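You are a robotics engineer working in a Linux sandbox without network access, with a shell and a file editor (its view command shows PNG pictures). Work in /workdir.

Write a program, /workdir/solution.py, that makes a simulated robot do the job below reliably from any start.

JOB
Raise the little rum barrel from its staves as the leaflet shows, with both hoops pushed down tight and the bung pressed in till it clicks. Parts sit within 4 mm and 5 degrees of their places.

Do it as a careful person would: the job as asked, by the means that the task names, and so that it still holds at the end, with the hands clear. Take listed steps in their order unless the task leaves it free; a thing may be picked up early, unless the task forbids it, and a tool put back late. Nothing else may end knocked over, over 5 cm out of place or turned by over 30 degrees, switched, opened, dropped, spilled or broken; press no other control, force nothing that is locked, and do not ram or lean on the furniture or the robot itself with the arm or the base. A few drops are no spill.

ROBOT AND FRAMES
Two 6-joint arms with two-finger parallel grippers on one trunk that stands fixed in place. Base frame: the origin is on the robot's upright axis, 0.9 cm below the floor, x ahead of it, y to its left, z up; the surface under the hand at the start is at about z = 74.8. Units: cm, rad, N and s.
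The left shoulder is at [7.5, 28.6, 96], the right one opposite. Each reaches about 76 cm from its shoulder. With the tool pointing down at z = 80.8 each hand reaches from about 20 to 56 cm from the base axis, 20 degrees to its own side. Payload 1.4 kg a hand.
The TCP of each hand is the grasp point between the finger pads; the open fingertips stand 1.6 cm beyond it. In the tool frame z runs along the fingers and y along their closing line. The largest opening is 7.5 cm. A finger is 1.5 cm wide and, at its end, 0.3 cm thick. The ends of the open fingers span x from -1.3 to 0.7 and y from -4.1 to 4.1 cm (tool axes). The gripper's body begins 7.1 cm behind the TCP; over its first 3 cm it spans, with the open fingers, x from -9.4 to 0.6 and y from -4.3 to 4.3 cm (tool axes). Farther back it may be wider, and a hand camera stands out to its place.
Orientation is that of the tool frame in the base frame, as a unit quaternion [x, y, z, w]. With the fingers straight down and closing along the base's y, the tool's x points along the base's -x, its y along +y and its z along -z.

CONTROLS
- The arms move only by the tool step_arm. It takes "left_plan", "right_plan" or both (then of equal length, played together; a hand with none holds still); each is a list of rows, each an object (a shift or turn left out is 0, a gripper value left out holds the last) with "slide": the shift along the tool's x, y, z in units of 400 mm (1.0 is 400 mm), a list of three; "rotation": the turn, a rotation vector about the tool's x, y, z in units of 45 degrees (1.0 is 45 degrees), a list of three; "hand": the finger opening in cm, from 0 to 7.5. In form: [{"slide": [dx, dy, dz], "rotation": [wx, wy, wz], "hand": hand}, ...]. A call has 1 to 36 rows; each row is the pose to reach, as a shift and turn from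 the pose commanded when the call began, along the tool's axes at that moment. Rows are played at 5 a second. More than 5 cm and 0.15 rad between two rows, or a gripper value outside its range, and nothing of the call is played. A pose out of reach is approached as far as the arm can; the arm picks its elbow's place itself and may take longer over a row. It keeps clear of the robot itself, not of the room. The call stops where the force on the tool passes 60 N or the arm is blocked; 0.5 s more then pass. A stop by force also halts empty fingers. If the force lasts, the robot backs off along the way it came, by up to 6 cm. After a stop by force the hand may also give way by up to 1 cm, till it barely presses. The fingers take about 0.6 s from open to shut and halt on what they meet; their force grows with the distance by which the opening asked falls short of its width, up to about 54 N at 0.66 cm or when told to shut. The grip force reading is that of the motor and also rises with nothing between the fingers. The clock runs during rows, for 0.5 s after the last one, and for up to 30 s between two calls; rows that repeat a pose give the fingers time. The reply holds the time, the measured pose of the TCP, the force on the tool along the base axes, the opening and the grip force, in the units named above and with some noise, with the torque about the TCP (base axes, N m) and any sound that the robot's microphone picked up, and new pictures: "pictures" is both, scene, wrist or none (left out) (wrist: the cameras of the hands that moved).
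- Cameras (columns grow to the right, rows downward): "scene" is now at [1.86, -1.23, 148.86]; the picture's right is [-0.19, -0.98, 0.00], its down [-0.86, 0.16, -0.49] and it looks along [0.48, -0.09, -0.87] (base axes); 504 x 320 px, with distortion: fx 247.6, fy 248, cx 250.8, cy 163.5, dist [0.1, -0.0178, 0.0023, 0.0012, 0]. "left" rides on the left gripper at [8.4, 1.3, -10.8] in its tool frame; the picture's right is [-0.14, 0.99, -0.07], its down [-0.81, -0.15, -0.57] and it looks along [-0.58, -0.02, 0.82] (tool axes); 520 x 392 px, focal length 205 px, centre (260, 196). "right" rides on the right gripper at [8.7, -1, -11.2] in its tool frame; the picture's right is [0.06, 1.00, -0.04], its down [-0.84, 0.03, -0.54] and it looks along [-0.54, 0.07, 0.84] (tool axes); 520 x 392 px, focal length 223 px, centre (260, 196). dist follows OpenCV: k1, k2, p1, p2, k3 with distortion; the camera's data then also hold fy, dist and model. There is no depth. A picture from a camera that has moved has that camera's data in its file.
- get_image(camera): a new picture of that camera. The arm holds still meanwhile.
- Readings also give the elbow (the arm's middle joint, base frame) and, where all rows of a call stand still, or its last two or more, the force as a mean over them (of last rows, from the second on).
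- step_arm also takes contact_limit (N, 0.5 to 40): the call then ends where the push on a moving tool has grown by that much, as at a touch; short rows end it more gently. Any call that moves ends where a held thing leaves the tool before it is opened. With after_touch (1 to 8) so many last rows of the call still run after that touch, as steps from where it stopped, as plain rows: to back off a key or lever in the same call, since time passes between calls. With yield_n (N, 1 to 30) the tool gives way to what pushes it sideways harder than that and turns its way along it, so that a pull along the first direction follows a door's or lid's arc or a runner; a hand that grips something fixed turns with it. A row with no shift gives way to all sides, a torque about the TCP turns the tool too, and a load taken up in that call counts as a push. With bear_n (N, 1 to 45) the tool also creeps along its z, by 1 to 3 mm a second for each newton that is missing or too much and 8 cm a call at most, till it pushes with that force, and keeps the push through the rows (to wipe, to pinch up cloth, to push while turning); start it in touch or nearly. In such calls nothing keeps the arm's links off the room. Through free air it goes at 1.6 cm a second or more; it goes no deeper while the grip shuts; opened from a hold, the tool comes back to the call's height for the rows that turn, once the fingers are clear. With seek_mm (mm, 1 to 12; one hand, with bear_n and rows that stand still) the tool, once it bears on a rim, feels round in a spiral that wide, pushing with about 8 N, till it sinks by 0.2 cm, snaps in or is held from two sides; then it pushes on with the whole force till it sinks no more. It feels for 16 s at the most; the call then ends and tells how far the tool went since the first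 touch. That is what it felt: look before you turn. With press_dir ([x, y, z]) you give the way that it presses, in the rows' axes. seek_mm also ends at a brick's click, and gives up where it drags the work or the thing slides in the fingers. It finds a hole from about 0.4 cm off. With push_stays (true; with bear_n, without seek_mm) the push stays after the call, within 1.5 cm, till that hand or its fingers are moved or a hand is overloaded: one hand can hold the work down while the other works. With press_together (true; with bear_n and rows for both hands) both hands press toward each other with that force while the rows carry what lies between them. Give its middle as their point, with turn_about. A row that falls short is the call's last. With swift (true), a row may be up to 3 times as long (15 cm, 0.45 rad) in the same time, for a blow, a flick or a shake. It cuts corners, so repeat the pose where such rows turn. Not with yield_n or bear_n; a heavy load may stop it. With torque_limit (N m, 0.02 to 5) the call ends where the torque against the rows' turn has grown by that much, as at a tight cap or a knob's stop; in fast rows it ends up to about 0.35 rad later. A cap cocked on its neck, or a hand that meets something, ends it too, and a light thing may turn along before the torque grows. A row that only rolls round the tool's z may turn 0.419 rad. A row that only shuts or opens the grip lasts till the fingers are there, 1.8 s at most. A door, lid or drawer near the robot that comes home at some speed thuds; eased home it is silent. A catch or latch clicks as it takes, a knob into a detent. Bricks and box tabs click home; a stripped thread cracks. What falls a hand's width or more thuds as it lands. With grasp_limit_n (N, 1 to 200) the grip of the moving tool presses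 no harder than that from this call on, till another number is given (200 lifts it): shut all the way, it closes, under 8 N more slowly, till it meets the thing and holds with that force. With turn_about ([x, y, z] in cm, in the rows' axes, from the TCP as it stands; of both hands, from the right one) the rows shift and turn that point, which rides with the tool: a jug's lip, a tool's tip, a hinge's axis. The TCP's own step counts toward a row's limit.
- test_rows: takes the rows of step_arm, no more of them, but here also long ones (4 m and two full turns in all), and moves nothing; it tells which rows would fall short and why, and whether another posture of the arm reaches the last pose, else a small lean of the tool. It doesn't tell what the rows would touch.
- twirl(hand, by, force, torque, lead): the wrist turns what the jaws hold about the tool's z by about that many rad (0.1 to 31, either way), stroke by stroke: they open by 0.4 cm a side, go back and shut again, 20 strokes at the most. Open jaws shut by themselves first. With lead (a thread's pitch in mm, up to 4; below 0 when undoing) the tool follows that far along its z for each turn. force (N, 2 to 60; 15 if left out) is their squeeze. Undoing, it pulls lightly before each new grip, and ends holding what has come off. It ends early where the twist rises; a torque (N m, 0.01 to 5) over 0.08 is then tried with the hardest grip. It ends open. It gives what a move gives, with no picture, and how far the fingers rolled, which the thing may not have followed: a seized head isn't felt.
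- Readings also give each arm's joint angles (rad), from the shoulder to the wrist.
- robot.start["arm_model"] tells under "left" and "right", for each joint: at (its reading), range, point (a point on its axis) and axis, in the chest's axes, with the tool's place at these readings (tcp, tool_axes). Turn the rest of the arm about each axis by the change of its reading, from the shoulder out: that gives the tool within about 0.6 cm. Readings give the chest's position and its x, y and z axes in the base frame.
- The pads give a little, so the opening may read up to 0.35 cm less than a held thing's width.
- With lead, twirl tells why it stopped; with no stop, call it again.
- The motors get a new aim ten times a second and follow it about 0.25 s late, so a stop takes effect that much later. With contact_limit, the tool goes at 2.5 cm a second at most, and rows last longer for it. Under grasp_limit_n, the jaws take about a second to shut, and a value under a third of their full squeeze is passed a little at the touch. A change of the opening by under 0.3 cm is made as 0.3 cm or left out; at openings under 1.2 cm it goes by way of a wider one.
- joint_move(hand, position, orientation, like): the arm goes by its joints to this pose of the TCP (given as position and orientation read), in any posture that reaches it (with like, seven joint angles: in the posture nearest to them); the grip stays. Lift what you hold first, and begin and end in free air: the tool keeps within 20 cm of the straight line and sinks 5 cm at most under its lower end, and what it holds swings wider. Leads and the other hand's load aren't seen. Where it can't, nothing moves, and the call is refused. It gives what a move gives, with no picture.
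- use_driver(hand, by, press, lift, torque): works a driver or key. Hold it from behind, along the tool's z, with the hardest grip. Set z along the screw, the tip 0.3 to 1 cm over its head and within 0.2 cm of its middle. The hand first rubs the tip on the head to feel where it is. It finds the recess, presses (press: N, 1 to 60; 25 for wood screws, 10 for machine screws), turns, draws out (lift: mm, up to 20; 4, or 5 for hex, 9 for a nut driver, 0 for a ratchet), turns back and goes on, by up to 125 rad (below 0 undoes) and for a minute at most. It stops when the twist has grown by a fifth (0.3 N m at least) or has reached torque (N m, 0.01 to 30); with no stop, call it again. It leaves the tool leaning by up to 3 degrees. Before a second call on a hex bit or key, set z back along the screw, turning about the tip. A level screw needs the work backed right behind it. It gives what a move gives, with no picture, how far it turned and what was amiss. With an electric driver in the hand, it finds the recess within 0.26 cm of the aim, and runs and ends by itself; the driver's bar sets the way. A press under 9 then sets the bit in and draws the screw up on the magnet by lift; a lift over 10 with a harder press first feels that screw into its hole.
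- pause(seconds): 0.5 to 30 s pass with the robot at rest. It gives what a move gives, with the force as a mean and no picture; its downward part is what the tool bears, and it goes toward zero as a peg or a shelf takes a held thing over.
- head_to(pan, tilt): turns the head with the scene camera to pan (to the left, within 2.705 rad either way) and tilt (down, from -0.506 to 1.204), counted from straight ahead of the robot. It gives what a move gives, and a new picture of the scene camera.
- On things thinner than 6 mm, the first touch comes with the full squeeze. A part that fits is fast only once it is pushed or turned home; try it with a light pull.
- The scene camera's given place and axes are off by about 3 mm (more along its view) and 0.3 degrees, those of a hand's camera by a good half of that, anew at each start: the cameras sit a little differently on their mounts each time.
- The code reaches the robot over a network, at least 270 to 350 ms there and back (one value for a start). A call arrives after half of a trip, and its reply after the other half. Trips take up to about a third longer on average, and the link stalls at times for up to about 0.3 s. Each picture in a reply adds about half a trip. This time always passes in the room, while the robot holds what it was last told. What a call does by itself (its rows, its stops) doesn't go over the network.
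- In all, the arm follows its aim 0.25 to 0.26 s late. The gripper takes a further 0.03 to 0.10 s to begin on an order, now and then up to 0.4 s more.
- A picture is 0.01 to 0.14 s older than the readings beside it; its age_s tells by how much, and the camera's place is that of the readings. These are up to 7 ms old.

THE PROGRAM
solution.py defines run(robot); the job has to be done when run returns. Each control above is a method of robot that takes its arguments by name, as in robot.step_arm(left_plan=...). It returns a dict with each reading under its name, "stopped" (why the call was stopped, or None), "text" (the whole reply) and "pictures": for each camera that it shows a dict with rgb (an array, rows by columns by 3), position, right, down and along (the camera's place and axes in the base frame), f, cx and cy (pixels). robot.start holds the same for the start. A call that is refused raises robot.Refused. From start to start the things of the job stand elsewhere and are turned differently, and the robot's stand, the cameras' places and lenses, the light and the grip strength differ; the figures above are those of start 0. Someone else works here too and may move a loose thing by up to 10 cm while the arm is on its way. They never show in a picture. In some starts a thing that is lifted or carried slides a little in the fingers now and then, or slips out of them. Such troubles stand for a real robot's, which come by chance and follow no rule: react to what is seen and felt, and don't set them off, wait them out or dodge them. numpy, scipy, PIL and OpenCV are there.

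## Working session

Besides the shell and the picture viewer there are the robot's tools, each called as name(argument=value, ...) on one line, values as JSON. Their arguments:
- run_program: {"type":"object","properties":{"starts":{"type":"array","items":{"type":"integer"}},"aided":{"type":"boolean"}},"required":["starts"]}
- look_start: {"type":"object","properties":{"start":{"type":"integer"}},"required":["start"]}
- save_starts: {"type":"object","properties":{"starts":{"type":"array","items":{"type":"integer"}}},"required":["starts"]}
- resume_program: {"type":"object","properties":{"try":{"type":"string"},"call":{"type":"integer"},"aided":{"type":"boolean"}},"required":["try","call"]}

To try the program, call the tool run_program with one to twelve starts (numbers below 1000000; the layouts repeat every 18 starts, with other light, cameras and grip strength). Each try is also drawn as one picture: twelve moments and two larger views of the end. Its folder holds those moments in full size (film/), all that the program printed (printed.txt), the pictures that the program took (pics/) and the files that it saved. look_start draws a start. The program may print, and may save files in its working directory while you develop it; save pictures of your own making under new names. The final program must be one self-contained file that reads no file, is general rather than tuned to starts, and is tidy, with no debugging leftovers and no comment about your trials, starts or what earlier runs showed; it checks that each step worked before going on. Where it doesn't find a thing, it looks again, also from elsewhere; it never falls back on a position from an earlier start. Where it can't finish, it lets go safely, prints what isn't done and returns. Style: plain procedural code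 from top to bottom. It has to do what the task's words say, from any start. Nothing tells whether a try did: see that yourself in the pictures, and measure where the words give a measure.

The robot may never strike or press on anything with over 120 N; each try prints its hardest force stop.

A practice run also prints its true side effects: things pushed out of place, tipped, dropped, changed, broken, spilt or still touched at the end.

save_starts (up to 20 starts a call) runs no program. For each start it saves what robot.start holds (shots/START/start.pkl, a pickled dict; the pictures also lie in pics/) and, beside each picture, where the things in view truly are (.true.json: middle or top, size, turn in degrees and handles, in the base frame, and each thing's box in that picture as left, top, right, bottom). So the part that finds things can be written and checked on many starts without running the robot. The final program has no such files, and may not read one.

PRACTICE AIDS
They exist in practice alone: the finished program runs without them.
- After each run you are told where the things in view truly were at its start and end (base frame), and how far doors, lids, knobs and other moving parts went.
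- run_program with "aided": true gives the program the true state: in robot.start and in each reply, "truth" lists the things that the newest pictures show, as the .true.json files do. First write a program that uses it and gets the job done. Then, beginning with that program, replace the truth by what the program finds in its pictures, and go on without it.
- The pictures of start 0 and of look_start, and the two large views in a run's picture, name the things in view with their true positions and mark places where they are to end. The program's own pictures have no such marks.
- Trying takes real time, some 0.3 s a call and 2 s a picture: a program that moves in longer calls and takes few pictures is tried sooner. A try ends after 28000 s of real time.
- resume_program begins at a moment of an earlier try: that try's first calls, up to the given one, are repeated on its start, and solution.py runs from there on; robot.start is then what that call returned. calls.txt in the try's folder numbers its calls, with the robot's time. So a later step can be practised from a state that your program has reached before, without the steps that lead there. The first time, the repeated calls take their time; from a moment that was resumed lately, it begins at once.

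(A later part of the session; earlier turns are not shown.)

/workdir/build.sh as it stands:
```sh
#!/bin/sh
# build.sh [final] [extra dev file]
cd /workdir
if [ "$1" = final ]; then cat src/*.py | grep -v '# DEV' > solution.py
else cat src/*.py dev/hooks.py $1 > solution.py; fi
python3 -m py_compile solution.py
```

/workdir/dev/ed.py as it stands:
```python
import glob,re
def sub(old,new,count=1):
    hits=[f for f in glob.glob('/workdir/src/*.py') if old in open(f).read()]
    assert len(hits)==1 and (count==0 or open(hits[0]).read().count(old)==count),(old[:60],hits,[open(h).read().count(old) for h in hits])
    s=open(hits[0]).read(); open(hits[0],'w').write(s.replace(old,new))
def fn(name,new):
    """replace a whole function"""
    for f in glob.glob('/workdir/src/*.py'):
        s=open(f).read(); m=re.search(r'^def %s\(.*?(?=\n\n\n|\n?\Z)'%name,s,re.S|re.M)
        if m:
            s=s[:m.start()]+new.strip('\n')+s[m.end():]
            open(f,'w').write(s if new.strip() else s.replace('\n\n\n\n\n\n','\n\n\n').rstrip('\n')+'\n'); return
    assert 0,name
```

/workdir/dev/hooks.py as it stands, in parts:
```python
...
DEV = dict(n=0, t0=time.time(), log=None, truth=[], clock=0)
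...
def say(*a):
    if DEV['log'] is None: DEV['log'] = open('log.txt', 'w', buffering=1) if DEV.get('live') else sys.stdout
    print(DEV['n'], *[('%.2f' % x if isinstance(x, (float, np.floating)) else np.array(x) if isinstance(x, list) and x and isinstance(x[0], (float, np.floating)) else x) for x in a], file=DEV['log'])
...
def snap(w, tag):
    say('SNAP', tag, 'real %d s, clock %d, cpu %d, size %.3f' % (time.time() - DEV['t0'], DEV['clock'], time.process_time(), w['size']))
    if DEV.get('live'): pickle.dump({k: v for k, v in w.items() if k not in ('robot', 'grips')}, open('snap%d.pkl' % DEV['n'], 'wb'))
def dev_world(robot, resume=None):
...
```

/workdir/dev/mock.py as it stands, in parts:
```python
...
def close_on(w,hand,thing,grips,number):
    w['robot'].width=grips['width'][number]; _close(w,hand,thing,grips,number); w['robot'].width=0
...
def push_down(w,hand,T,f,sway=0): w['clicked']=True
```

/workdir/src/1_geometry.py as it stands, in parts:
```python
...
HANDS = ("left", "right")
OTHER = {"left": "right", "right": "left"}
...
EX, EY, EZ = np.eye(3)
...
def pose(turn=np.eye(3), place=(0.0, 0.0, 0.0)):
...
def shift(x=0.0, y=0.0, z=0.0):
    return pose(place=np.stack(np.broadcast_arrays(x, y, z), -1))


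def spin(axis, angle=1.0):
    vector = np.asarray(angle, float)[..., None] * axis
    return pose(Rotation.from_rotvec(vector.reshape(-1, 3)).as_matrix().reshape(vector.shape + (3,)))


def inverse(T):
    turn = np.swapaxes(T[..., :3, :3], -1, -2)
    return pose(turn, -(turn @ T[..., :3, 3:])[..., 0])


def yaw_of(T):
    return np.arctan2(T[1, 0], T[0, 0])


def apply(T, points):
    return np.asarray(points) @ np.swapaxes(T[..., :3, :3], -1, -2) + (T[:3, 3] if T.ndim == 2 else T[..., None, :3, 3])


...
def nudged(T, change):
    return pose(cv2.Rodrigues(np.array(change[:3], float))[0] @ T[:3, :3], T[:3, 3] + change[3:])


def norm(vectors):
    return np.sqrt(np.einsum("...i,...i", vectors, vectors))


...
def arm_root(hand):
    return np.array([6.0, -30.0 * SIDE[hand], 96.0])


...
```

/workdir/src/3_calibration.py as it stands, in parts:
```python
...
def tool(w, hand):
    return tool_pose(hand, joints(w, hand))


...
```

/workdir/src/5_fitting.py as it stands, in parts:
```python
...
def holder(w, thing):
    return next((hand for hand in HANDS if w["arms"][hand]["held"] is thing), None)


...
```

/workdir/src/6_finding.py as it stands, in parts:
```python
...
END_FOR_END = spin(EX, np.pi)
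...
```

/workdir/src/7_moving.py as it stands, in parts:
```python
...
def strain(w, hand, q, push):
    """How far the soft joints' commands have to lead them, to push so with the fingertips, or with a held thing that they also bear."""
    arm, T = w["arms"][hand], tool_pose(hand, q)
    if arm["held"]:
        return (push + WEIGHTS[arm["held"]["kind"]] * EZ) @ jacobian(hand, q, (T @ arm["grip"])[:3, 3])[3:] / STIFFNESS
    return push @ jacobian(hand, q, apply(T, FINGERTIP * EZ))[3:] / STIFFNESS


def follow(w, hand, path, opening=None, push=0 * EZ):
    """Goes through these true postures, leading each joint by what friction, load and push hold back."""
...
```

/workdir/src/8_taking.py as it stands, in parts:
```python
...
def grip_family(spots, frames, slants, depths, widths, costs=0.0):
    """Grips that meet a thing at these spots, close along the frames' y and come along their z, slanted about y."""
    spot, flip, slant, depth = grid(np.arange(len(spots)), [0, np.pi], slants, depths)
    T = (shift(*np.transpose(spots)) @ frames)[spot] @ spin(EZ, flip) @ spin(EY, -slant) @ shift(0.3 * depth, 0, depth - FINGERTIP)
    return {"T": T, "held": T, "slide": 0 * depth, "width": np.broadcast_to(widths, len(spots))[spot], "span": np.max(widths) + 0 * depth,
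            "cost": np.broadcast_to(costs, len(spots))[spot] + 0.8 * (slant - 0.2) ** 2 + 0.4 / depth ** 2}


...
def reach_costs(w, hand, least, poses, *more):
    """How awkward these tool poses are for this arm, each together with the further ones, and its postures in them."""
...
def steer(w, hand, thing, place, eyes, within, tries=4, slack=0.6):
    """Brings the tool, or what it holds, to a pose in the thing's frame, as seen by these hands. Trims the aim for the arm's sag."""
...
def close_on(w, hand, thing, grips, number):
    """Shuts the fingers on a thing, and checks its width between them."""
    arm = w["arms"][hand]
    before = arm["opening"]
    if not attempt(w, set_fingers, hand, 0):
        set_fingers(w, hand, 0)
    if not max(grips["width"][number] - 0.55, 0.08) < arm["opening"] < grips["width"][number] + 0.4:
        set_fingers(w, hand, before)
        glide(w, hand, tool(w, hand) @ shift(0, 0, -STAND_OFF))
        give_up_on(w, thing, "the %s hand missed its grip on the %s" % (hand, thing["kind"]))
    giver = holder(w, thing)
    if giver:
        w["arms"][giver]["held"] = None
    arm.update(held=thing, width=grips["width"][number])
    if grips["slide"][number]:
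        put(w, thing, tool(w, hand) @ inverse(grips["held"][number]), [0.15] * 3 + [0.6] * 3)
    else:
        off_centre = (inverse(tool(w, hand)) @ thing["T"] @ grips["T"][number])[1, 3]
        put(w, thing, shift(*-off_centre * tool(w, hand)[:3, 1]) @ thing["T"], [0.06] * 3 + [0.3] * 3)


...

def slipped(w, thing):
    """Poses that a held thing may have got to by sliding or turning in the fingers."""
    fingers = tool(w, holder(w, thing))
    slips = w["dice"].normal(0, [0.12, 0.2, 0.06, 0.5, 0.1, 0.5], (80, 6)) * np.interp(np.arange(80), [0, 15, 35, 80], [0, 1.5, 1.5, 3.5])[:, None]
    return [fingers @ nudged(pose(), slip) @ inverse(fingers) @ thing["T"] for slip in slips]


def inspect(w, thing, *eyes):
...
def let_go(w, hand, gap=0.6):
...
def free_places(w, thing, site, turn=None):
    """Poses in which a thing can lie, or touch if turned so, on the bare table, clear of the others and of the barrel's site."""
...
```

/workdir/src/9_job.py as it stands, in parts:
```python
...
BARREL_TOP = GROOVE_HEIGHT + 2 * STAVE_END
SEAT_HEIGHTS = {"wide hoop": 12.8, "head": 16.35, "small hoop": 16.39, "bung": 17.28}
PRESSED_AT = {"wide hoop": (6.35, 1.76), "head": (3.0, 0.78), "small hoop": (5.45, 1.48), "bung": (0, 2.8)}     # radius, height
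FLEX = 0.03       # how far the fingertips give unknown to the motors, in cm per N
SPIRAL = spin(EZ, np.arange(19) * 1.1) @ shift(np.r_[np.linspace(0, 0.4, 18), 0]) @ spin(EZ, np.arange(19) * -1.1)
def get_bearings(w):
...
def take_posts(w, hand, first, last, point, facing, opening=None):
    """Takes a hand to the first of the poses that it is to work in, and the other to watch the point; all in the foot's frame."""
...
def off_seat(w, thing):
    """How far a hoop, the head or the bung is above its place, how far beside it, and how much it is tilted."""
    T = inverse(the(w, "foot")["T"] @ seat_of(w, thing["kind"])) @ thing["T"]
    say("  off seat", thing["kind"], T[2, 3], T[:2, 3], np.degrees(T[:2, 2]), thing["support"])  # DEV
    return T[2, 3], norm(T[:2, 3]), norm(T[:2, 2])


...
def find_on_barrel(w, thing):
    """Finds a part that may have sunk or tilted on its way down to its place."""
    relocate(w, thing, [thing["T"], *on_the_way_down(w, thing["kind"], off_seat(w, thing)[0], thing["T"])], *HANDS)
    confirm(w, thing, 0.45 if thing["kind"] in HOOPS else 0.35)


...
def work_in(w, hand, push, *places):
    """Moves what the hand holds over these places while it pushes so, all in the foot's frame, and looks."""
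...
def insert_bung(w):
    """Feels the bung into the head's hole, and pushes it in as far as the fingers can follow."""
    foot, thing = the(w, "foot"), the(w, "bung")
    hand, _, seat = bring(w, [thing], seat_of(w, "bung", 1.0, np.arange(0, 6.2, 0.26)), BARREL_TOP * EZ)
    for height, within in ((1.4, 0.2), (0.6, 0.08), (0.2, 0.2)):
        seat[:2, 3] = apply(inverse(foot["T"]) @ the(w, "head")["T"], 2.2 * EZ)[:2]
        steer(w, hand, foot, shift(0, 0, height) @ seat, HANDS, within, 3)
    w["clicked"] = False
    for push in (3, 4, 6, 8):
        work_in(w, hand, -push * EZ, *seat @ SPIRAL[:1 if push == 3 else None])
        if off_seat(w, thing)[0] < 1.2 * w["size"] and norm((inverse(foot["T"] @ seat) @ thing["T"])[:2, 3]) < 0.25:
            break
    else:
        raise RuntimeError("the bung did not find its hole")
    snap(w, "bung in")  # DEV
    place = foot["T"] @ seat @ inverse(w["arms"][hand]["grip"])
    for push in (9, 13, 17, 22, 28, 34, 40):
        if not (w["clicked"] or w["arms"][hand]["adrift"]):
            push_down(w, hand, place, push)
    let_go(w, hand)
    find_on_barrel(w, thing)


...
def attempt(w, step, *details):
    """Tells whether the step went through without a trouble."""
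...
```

```bash
cd /workdir && s=92; grep "SNAP" runs/046_start$s/log.txt | tail -12 | cut -c1-60; n=$(grep "SNAP bung in" runs/046_start$s/log.txt | head -1 | cut -d' ' -f1); awk -v n=$n '$1>=n' runs/046_start$s/log.txt | grep -v "look\|steer\|inspect\|creep" | awk '/ \. /{ if (match($0,/F \[[^]]*\]/)) { f=substr($0,RSTART+3,RLENGTH-4); split(f,a," "); if (a[3]>7 && $1<'$n'+50 || a[3]>36 || /heard/ || /stopped/) print }; next } {print}' | sed 's/ e \[[^]]*\]//' | grep -v "tip\|SNAP\|LEFT" | cut -c1-130; sed -n 100,119p src/2_shapes.py; ls runs/046_start92/looks | sort -n | tail -60 | tr '\n' ' '
```

```text
1488 SNAP pressed real 3678 s, clock 2601, cpu 154, size 1.0
1488 SNAP step bung real 3678 s, clock 2601, cpu 154, size 1
1512 SNAP held real 3735 s, clock 2657, cpu 164, size 1.021
1522 SNAP over real 3782 s, clock 2685, cpu 165, size 1.021
1546 SNAP bung in real 3848 s, clock 2705, cpu 167, size 1.0
1664 SNAP step bung real 4485 s, clock 2966, cpu 175, size 1
1768 SNAP step bung real 5019 s, clock 3180, cpu 182, size 1
1914 SNAP step bung real 5594 s, clock 3506, cpu 190, size 1
1989 SNAP step bung real 5978 s, clock 3671, cpu 195, size 1
2123 SNAP step bung real 6550 s, clock 3978, cpu 201, size 1
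2215 SNAP step bung real 7029 s, clock 4196, cpu 208, size 1
2303 SNAP end real 7358 s, clock 4404, cpu 212, size 1.020
1546   off seat bung 1.13 [-0.16  0.03] [0.02 0.07] 0.72
1546   off seat bung 1.13 [-0.16  0.03] [0.02 0.07] 0.72
1548      . r [36.81  3.49 95.39] op 2.46 F [ 1  0 11]
1549      . r [36.79  3.47 94.88] op 2.46 F [-2 -2 16]
1550      . r [36.61  3.28 94.62] op 2.46 F [-2  0 20]
1551      . r [36.59  3.28 93.75] op 2.46 F [-1 -1 25]
1552      . r [36.52  3.22 93.62] op 2.46 F [-1  0 28]
1553      . r [36.5   3.17 93.49] op 2.46 F [-1  0 34]
1556   off seat bung 0.12 [-0.06 -0.19] [-0.95  4.66] 0.72
1558 press bung left [-0.82 -0.57  0.  ] [ 0.09 -0.13 -0.99] 0.00
1581      . l [37.27  3.96 96.55] op 0.00 F [ 1 -1 10]
1582      . l [37.19  3.95 96.43] op 0.00 F [ 1 -1 16]
1583      . l [37.06  3.96 96.19] op 0.00 F [-1  2 20]
1584      . l [37.23  3.92 96.18] op 0.00 F [ 0 -1 20]
1585      . l [37.07  4.02 95.66] op 0.00 F [-1  0 21]
1586      . l [37.02  3.93 95.62] op 0.00 F [-2  0 20]
1587      . l [36.95  3.89 95.29] op 0.00 F [ 0 -1 31]
1588      . l [36.94  3.87 95.23] op 0.00 F [-3  1 29]
1589      . l [36.95  3.85 95.17] op 0.00 F [-2  0 32]
1590      . l [38.19  1.86 91.84] op 0.00 F [ 6 -7 26]
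1592   off seat bung 0.46 [-0.19 -0.  ] [-0.71  0.51] 0.80
1594 press bung left [ 0.44  0.9  -0.  ] [ 0.13 -0.07 -0.99] 0.00
1621   off seat bung 0.42 [ 0.23 -0.1 ] [-9.12  1.52] 0.87
1623 press bung left [ 0.83  0.56 -0.  ] [ 0.08 -0.13 -0.99] 0.00
1662   off seat bung 0.51 [0.11 0.05] [-5.59 -3.26] 0.85
1664 TROUBLE the bung did not click home 2 ['attempt', 'fit_bung']
1668   off seat bung 0.53 [0.15 0.03] [-8.85 -0.06] 0.88
1668 press bung left [-0.82 -0.58  0.01] [ 0.08 -0.13 -0.99] 0.00
1700   off seat bung 0.48 [ 0.22 -0.03] [-9.4  -0.77] 0.80
1702 press bung left [-0.82 -0.58  0.  ] [ 0.08 -0.12 -0.99] 0.00
1730   off seat bung 0.48 [ 0.23 -0.06] [-10.48   0.27] 0.78
1732 press bung left [-0.82 -0.58  0.  ] [ 0.09 -0.12 -0.99] 0.00
1766   off seat bung 0.52 [ 0.21 -0.04] [-10.3    0.28] 0.78
1768 TROUBLE the bung did not click home 2 ['attempt', 'fit_bung']
1819   study
1819 stock foot:87 leaf:0 stav:98 stav:88 head:78 oak :76 oak :60 oak :80 oak :61 oak :77 oak :73 oak :76 tap :48 bung:92 wide:90 
1819   off seat bung 0.56 [0.19 0.04] [-9.85 -0.53] 0.61
1819 press bung left [-0.82 -0.58 -0.  ] [ 0.09 -0.12 -0.99] 0.00
1851   off seat bung 0.58 [ 0.17 -0.01] [-9.79 -0.35] 0.77
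1853 press bung left [0.44 0.9  0.  ] [ 0.14 -0.07 -0.99] 0.00
1880   off seat bung 0.58 [ 0.16 -0.16] [-8.59  0.87] 0.83
1882 press bung left [-0.42 -0.91 -0.  ] [ 0.14 -0.06 -0.99] 0.00
1912   off seat bung 0.63 [ 0.08 -0.07] [-6.89 -4.16] 0.82
1914 TROUBLE the bung did not click home 2 ['attempt', 'fit_bung']
1918   off seat bung 0.62 [ 0.13 -0.03] [-7.31 -4.72] 0.83
1918 press bung left [-0.82 -0.58 -0.  ] [ 0.09 -0.12 -0.99] 0.00
1953   off seat bung 0.61 [ 0.08 -0.05] [-7.44 -4.38] 0.78
1955 press bung left [-0.82 -0.58 -0.  ] [ 0.09 -0.12 -0.99] 0.00
1988      . l [37.46  3.09 94.58] op 0.00 F [-5  3 39]
1989      . l [38.58  0.17 93.19] op 0.00 F [-4  4  8] stops so far: 1 stopped in row 30 (left hand): the arm was blocked (hand on
1989 TROUBLE the left arm was stopped: stopped in row 30 (left hand): the arm was blocked (hand on something outside); the command
2038   study
2038 stock foot:89 leaf:0 stav:98 stav:83 head:72 oak :65 oak :55 oak :72 oak :69 oak :83 oak :72 oak :73 tap :58 bung:92 wide:88 
2038   off seat bung 0.58 [ 0.2 -0.1] [-10.56  -0.74] 0.32
2038 press bung left [-0.82 -0.58 -0.  ] [ 0.09 -0.12 -0.99] 0.00
2064   off seat bung 0.60 [ 0.2  -0.01] [-9.86 -0.02] 0.78
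2066 press bung left [-0.82 -0.58 -0.  ] [ 0.09 -0.12 -0.99] 0.00
2094   off seat bung 0.61 [ 0.11 -0.17] [-7.83  1.76] 0.79
2096 press bung left [-0.64 -0.77 -0.  ] [ 0.12 -0.09 -0.99] 0.00
2122      . l [37.68  1.43 93.31] op 0.00 F [ 2 -3  6] stops so far: 2, the hardest at 75 N stopped in row 17 (left hand): the for
2123 TROUBLE the left arm was stopped: stopped in row 17 (left hand): the force on the tool passed its limit at 75 N (the readings
2129   off seat bung 0.61 [ 0.16 -0.16] [-9.46 -0.12] 0.83
2129 press bung left [-0.81 -0.58 -0.  ] [ 0.09 -0.12 -0.99] 0.00
2153   off seat bung 0.61 [ 0.15 -0.17] [-9.62  0.21] 0.81
2155 press bung left [0.65 0.76 0.01] [ 0.12 -0.09 -0.99] 0.00
2182   off seat bung 0.62 [ 0.16 -0.22] [-7.87  0.5 ] 0.86
2184 press bung right [-0.91  0.41 -0.  ] [ 0.07  0.14 -0.99] 0.00
2213   off seat bung 0.65 [ 0.12 -0.11] [-8.51 -0.44] 0.70
2215 TROUBLE the bung did not click home 2 ['attempt', 'fit_bung']
2263   study
2263 stock foot:89 leaf:0 stav:99 stav:86 head:70 oak :85 oak :60 oak :72 oak :62 oak :83 oak :76 oak :74 tap :57 bung:94 wide:88 
2263   off seat bung 0.53 [-0.14  0.16] [ 4.59 -7.69] 0.79
2263 press bung left [-0.82 -0.58 -0.  ] [ 0.09 -0.12 -0.99] 0.00
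2295      . l [36.66  4.31 94.62] op 0.00 F [-6  3 41] heard: snap stops so far: 2, the hardest at 75 N
2297   off seat bung 0.57 [-0.17  0.17] [ 4.79 -8.24] 0.75
2299   off seat bung 0.04 [-0.13 -0.02] [-0.14  0.06] 0.84

SHAPES = {
    "oak stave": solid([stave()]),
    "tap stave": solid([stave(), placed(shift(1.7, 0, -3.2), block(2.8, 0.8, 0.8, BRASS)),
                        placed(shift(2.05, 0, -2.5), block(1.1, 1.3, 2.7, BRASS)),
                        placed(shift(3.45, 0, -3.7), block(1.2, 0.8, 1.7, BRASS))]),
    "foot": solid([lathe([(0, 0), (8.2, 0), (8.2, 1.77), (7.82, GROOVE_HEIGHT), (5.72, GROOVE_HEIGHT), (6.29, BAND_HEIGHT),
                          (6.1, BAND_HEIGHT), (5.55, GROOVE_HEIGHT), (4.2, GROOVE_HEIGHT)],
                         [WALNUT] * 4 + [STEEL] * 3 + [WALNUT]),
                   lathe([(4.23, GROOVE_HEIGHT), (4.23, 3.33), (0, 3.33)], OAK, 8)]),
    "wide hoop": solid([hoop(*HOOPS["wide hoop"])]),
    "small hoop": solid([hoop(*HOOPS["small hoop"])]),
    "head": solid([lathe([(1, 0), (4.49, 0), (4.48, 0.78), (1, 0.78)], OAK, 8),
                   lathe([(1.56, 0.78), (1.56, 2.23), (0.77, 2.23), (0.77, 0)], [OAK, OAK, CHAR], 16)]),
    "bung": solid([lathe([(0, 0), (0.6, 0), (0.72, 0.22), (0.72, 1.3), (1.24, 1.3), (1.27, 2.47), (1.07, 2.82), (0, 2.82)],
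                         [OAK] * 3 + [WALNUT] * 4, 16)]),
    "stave block": solid([block(7.45, 21.9, 2.98), patch(6.7, 21.2, -1.5, FELT)]
                         + [placed(shift(0, y), patch(4.8, 1.5, 1.5, WALNUT)) for y in BLOCK_SLOTS]),
    "bung block": solid([block(5.87, 5.87, 2.04), patch(5.15, 5.15, -1.03, FELT)]),
    "leaflet": solid([loft(capped([rectangle(0.72 * z, 0.72 * z + 0.5, -20, 20, z) for z in np.linspace(0, 25, 6)]), PAPER)])}
1768.pkl 1819.pkl 1825.pkl 1828.pkl 1831.pkl 1834.pkl 1837.pkl 1853.pkl 1862.pkl 1865.pkl 1868.pkl 1882.pkl 1891.pkl 1894.pkl 1897.pkl 1900.pkl 1914.pkl 1924.pkl 1927.pkl 1930.pkl 1933.pkl 1936.pkl 1939.pkl 1955.pkl 1963.pkl 1966.pkl 1969.pkl 1972.pkl 1975.pkl 2038.pkl 2044.pkl 2047.pkl 2050.pkl 2066.pkl 2074.pkl 2077.pkl 2080.pkl 2096.pkl 2104.pkl 2107.pkl 2110.pkl 2135.pkl 2138.pkl 2141.pkl 2155.pkl 2164.pkl 2167.pkl 2170.pkl 2184.pkl 2193.pkl 2196.pkl 2199.pkl 2215.pkl 2263.pkl 2269.pkl 2272.pkl 2275.pkl 2278.pkl 2281.pkl 2299.pkl 
```

```bash
cd /workdir && ls runs/046_start92/looks | sort -n | awk -F. '$1>=1522 && $1<1625' | tr '\n' ' '; python3 dev/lk.py 46_92 4 2.4 1546-:180,60,340,220 1558-:180,60,340,220 1576-:180,60,340,220 1594-:180,60,340,220 2>&1 | tail -3
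```

```text
1522.pkl 1525.pkl 1528.pkl 1531.pkl 1534.pkl 1537.pkl 1540.pkl 1543.pkl 1546.pkl 1558.pkl 1567.pkl 1570.pkl 1573.pkl 1576.pkl 1594.pkl 1603.pkl 1606.pkl 1609.pkl 1623.pkl 
```

View /workdir/pics/m.png

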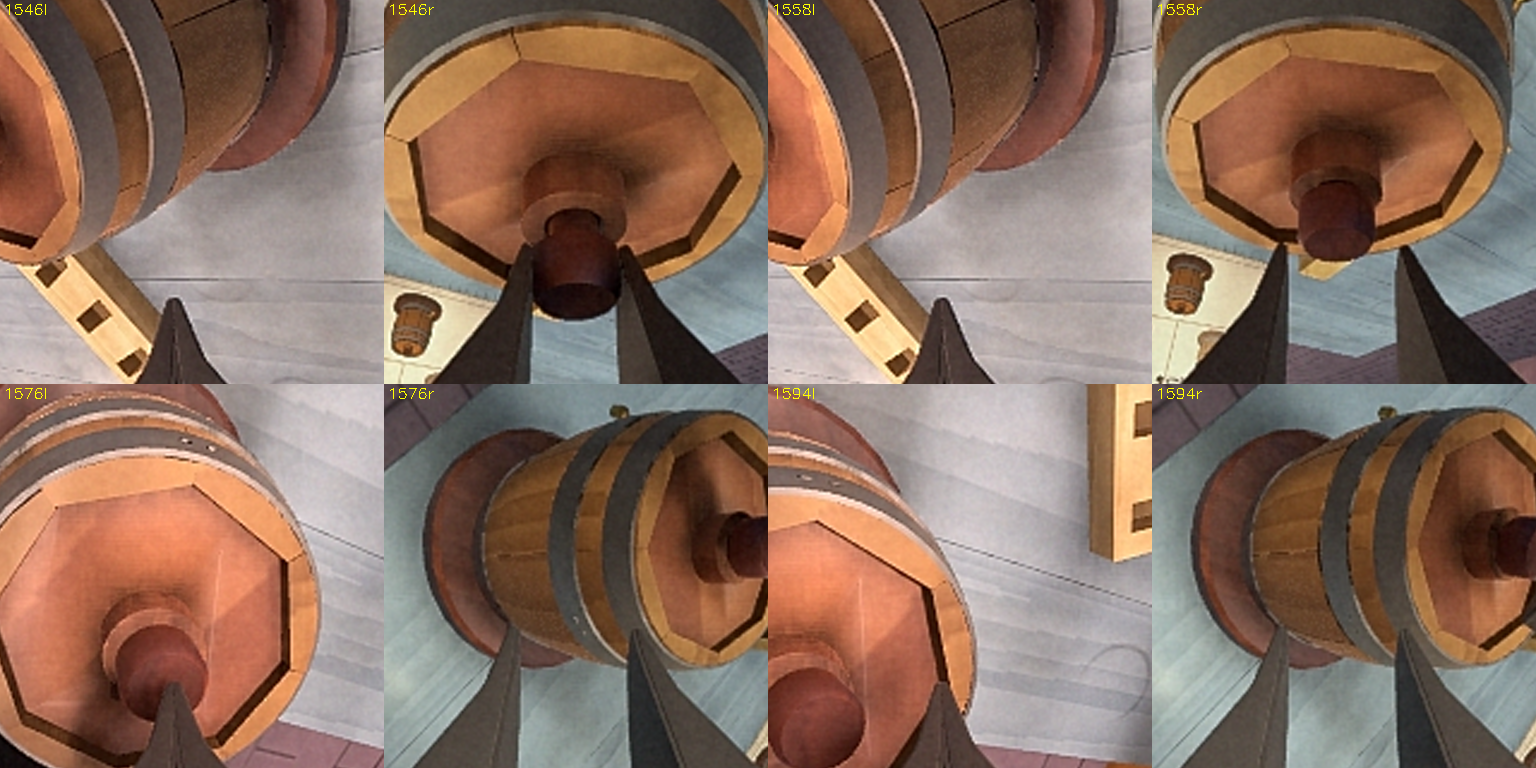

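```bash
cd /workdir && sed -n 1,125p src/3_calibration.py
```

```text
# ---------------------------------------------------------------- where the arms truly are

LAG = np.array([4, 12, 9, 8, 8, 6]) / 1000        # how far friction keeps each joint short of its command
STIFFNESS = np.array([8000, 8000, 8000, 1000, 1000, 1000])      # of the joints, in N cm per rad
PLAY = np.array([1.5, 2, 2, 3, 3, 3]) / 1000      # spread of each joint about the arm's error model
# The error model's terms, their usual values and their spread: per joint an offset, a gain, sag, backlash under
# gravity, backlash by the way it last moved and its play at this moment; then the turn and shift of the arm's root,
# and those of the camera on its bracket.
USUAL_ERRORS = np.ravel([[0, 7, 0, 0, 0, 0], [0, 4, 1, 2, 0, 0], [0, 3, 3, 12, 20, 0], [0, 0, 0, 2, 1, 0], [-2.7] + [-0.3] * 5,
                         [0] * 6, [0, -16, 0, 0, 0, 0], [0] * 6]) / 1000
ERROR_SPREAD = np.r_[0.01, 0.01, 0.012, 0.05, 0.04, 0.05, [0.003] * 6, [0.005] * 6, [0.002] * 6, 0.001, [0.0005] * 5, PLAY,
                     0.006, 0.008, 0.002, [0.3] * 3, [0.004] * 3, [0.12] * 3]
PLAY_TERMS = np.arange(30, 36)
ARM_TERMS = {"left": np.arange(0, 48), "right": np.arange(48, 96)}      # places in the world's covariance
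SIZE_TERM = 96
HAND_LENGTH = 23.5        # the readings make up for what the wrist's offset does over this length,
MOST_MADE_UP = 0.155      # as far as that takes no more than this of any joint
ROUGH_TABLE = 74.8
AREA = np.array([[8.0, -75.0], [88.0, 75.0]])     # where things are looked for


def read_pose(reply, hand):
    return pose(Rotation.from_quat(reply[hand + "_orientation"]).as_matrix(), reply[hand + "_position"])


def read_camera(picture):
    left, _, right = np.linalg.svd(np.c_[picture["right"], picture["down"], picture["along"]])
    return pose(left @ right, picture["position"])


def new_world(robot):
    """All that the program believes about the arms and the things, with one covariance over all of it."""
    things = [{"kind": kind, "T": None, "terms": SIZE_TERM + 1 + 6 * number + np.arange(6), "seat": None, "sought": 0,
               "missed": [], "ends": 0, "tap": np.zeros(2)} for number, kind in enumerate(KINDS)]
    w = {"robot": robot, "things": things, "size": 1.0, "arms": {}, "grips": {}, "gathered": 0, "clicked": False, "dice": np.random.default_rng(0),
         "doubt": np.diag(np.r_[ERROR_SPREAD, ERROR_SPREAD, 0.008, np.ones(6 * len(things))] ** 2)}
    for hand in HANDS:
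        T = read_pose(robot.start, hand)
        w["arms"][hand] = {"command": T, "adrift": True, "read": joints_for(hand, T), "way": np.zeros(6), "held": None,
                           "mount": inverse(T) @ read_camera(robot.start["pictures"][hand]),
                           "errors": USUAL_ERRORS.copy(), "push": np.zeros(3), "trim": np.zeros(3)}
    note_readings(w, robot.start)
    return w


def forget(w, terms, spread, kept=0.0):
    w["doubt"][terms] *= kept
    w["doubt"][:, terms] *= kept
    w["doubt"][terms, terms] += np.square(spread)


def note_readings(w, reply):
    w["clicked"] |= bool(re.search("heard.*(snap|click)", reply["text"]))
    for hand, arm in w["arms"].items():
        if hand + "_opening" in reply:
            q, arm["opening"] = joints_for(hand, read_pose(reply, hand)), max(reply[hand + "_opening"], 0.0)
        elif hand in reply["pictures"]:
            q = joints_for(hand, read_camera(reply["pictures"][hand]) @ inverse(arm["mount"]))
        else:
            continue
        kept = np.exp(-norm(q - arm["read"]) / 0.5 - min(norm(q - arm["read"]) / 0.1, 0.15))
        forget(w, ARM_TERMS[hand][PLAY_TERMS], PLAY * np.sqrt(1.02 - kept ** 2), kept)
        arm["errors"][PLAY_TERMS] *= kept
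        arm["way"] = np.clip(arm["way"] + (q - arm["read"]) / 0.003, -1, 1)
        arm["read"] = q
    carry_along(w)


def carry_along(w):
    for hand, arm in w["arms"].items():
        if arm["held"]:
            arm["held"]["T"] = tool(w, hand) @ arm["grip"]


def root_shift(w, hand):
    errors = w["arms"][hand]["errors"]
    return errors[-9:-6] + HAND_LENGTH * errors[3] * EX


def error_terms(w, hand, q, way):
    """The matrix that gives the joints' errors in this posture from the terms of the error model."""
    T, points, axes = arm_frames(hand, q)
    weights = [(1, 15.0, (points[1] + points[2]) / 2), (2, 10.0, (points[2] + points[3]) / 2),
               (3, 4.5, (points[3] + points[4]) / 2 - 2 * SIDE[hand] * axes[4]),
               (4, 4.0, points[4] + 2 * T[:3, 2]), (5, 6.0, apply(T, [-3.5, 0, -9]))]
    torque = sum((np.arange(6) <= link) * dot(np.cross(centre - points, -weight * EZ), axes)
                 for link, weight, centre in weights) / 100
    rigid = np.linalg.inv(np.r_[axes.T, np.cross(axes, points[0] - points).T])
    rigid[:, 3:] /= max(1, abs(rigid[:, 3:] @ root_shift(w, hand)).max() / MOST_MADE_UP)
    return np.hstack([np.eye(6) + HAND_LENGTH * rigid * (np.arange(6) == 3), np.diag(q - [0.4, 0.4, 1.4, 1.0, 1.57, 0]),
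                      np.diag(torque / [1, 6, 4, 1.5, 1.5, 1]), np.diag(np.tanh(torque / 0.05)), np.diag(way), np.eye(6),
                      rigid, np.zeros((6, 6))])


def joint_errors(w, hand, q, way=None):
    """What has to be added to the joint readings q."""
    arm = w["arms"][hand]
    return error_terms(w, hand, q, arm["way"] if way is None else way) @ arm["errors"]


def joints(w, hand):
    return w["arms"][hand]["read"] + joint_errors(w, hand, w["arms"][hand]["read"])


def tool(w, hand):
    return tool_pose(hand, joints(w, hand))


def mount(w, hand):
    return nudged(w["arms"][hand]["mount"], w["arms"][hand]["errors"][-6:])


def camera_slopes(w, view):
    """How a view's camera pose changes with the arm's error terms, and with its joints."""
    hand = view["hand"]
    T = view["T"] @ inverse(mount(w, hand))
    by_joints = jacobian(hand, joints_for(hand, T), view["T"][:3, 3])
    by_errors = by_joints @ view["terms"]
    by_errors[:, -6:] = np.kron(np.eye(2), T[:3, :3])
    return by_errors, by_joints


def plan_view(view, image, height, cell):
```

```bash
cd /workdir && python3 - <<'E'
exec(open('/workdir/dev/ed.py').read())
sub('''    """Feels the bung into the head's hole, and pushes it in as far as the fingers can follow."""''','''    """Feels the bung into the head's hole, and pushes it in till it stands there."""''')
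sub('''    place = foot["T"] @ seat @ inverse(w["arms"][hand]["grip"])
    for push in (9, 13, 17, 22, 28, 34, 40):
        if not (w["clicked"] or w["arms"][hand]["adrift"]):
            push_down(w, hand, place, push)
    let_go(w, hand)
    find_on_barrel(w, thing)
''','''    for push in (9, 13):
        work_in(w, hand, -push * EZ, seat)
    let_go(w, hand)
    find_on_barrel(w, thing)
    snap(w, "bung stands")  # DEV


def drive_bung(w):
    """Grips the standing bung high on its cap, with the wrist right above it, sets it straight and pushes till it clicks."""
    foot, thing, options = the(w, "foot"), the(w, "bung"), []
    grips = grip_family(np.tile(2.6 * w["size"] * EZ, (24, 1)), spin(EZ, np.arange(24) * np.pi / 24) @ END_FOR_END,
                        np.arange(-0.3, 0.35, 0.06), [0.65], 2.52 * w["size"])
    now = inverse(foot["T"]) @ thing["T"]
    straight = shift(*apply(now, EZ) - EZ) @ spin(EZ, yaw_of(now))
    for hand in HANDS:
        costs, q = reach_costs(w, hand, 0.03, *(foot["T"] @ T @ grips["T"] for T in (straight, now, shift(0, 0, 3) @ now)))
        costs += [20 * norm(strain(w, hand, posture, -BUNG_FORCE * EZ)[3:]) for posture in q]
        options.append((costs.min(), hand, costs.argmin()))
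    cost, hand, number = min(options)
    say("drive", options, (foot["T"] @ straight @ grips["T"][number])[:3, 2])  # DEV
    if np.isinf(cost):
        raise RuntimeError("no hand can grip the bung")
    grip = grips["T"][number]
    take_posts(w, hand, shift(0, 0, 3) @ now @ grip, now @ grip, BARREL_TOP * EZ, 0 * EX, 3.8)
    steer(w, hand, thing, shift(0, 0, 1.5) @ grip, HANDS, 0.25, 2)
    steer(w, hand, thing, grip, HANDS, 0.12, 3)
    close_on(w, hand, thing, grips, number)
    place = foot["T"] @ straight @ inverse(w["arms"][hand]["grip"])
    try:
        for push in range(BUNG_FORCE % 5, BUNG_FORCE + 1, 5):
            if not w["clicked"]:
                push_down(w, hand, place, push)
                dev_bung(w, hand)  # DEV
    finally:
        if holder(w, thing):
            let_go(w, hand, 1.0)
    find_on_barrel(w, thing)
''')
sub('''FLEX = 0.03 ''','''BUNG_FORCE = 48
FLEX = 0.03 ''')
sub('''    arm.update(held=thing, width=grips["width"][number])
''','''    arm.update(held=thing, width=grips["width"][number], meant=inverse(grips["held"][number]))
''')
fn('slipped','''def slipped(w, thing):
    """Poses that a held thing may have got to by sliding or turning in the fingers, since the last look or since it was taken."""
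    hand = holder(w, thing)
    starts = [w["arms"][hand]["grip"], w["arms"][hand]["meant"]] * 50
    slips = w["dice"].normal(0, [0.12, 0.2, 0.06, 0.5, 0.1, 0.5], (100, 6)) * np.interp(np.arange(100), [0, 15, 45, 100], [0, 1.5, 1.5, 3.5])[:, None]
    return [tool(w, hand) @ nudged(pose(), slip) @ start for slip, start in zip(slips, starts)]
''')
E
cat >> dev/hooks.py <<'E'
def dev_bung(w, hand):
    if not DEV.get('bench'): return
    w['robot'].get_image(camera=OTHER[hand])
    T = {t['name']: t for t in DEV['truth']}
    if 'barrel bung' in T and 'barrel head' in T:
        b, h = T['barrel bung'], T['barrel head']
        say('TRUE', np.array(b['centre']) - h['centre'], b['tilt'], h['centre'], h['tilt'])
E
cat > dev/r3.py <<'E'
def run(robot):
    global the, BARREL_TOP
    w = dev_world(robot); DEV['bench'] = True
    try:
        get_bearings(w)
        head, foot = the(w, 'head'), the(w, 'foot')
        places = free_places(w, head, np.array([0., 0.]))
        far = lambda T: min(abs(norm(T[:2, 3] - arm_root(h)[:2]) - 40) for h in HANDS) + 0.3 * abs(T[1, 3] + 5)
        say('head', head['T'][:3, 3], far(head['T']), np.array(sorted(far(T) for T in places))[:5])
        real_the = the
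        the = lambda w, kind: real_the(w, 'head' if kind == 'foot' else kind)
        SEAT_HEIGHTS['bung'] -= SEAT_HEIGHTS['head']; SEAT_HEIGHTS['head'] = 0; BARREL_TOP = 2.0
        any(attempt(w, insert_bung) for _ in range(2)); dev_bung(w, 'right')
        for _ in range(3):
            if not w['clicked']:
                attempt(w, drive_bung); dev_bung(w, 'right'); off_seat(w, the(w, 'bung'))
        snap(w, 'end')
    except Exception:
        say(traceback.format_exc())
E
./build.sh dev/r3.py
```

```text
(no output)
```

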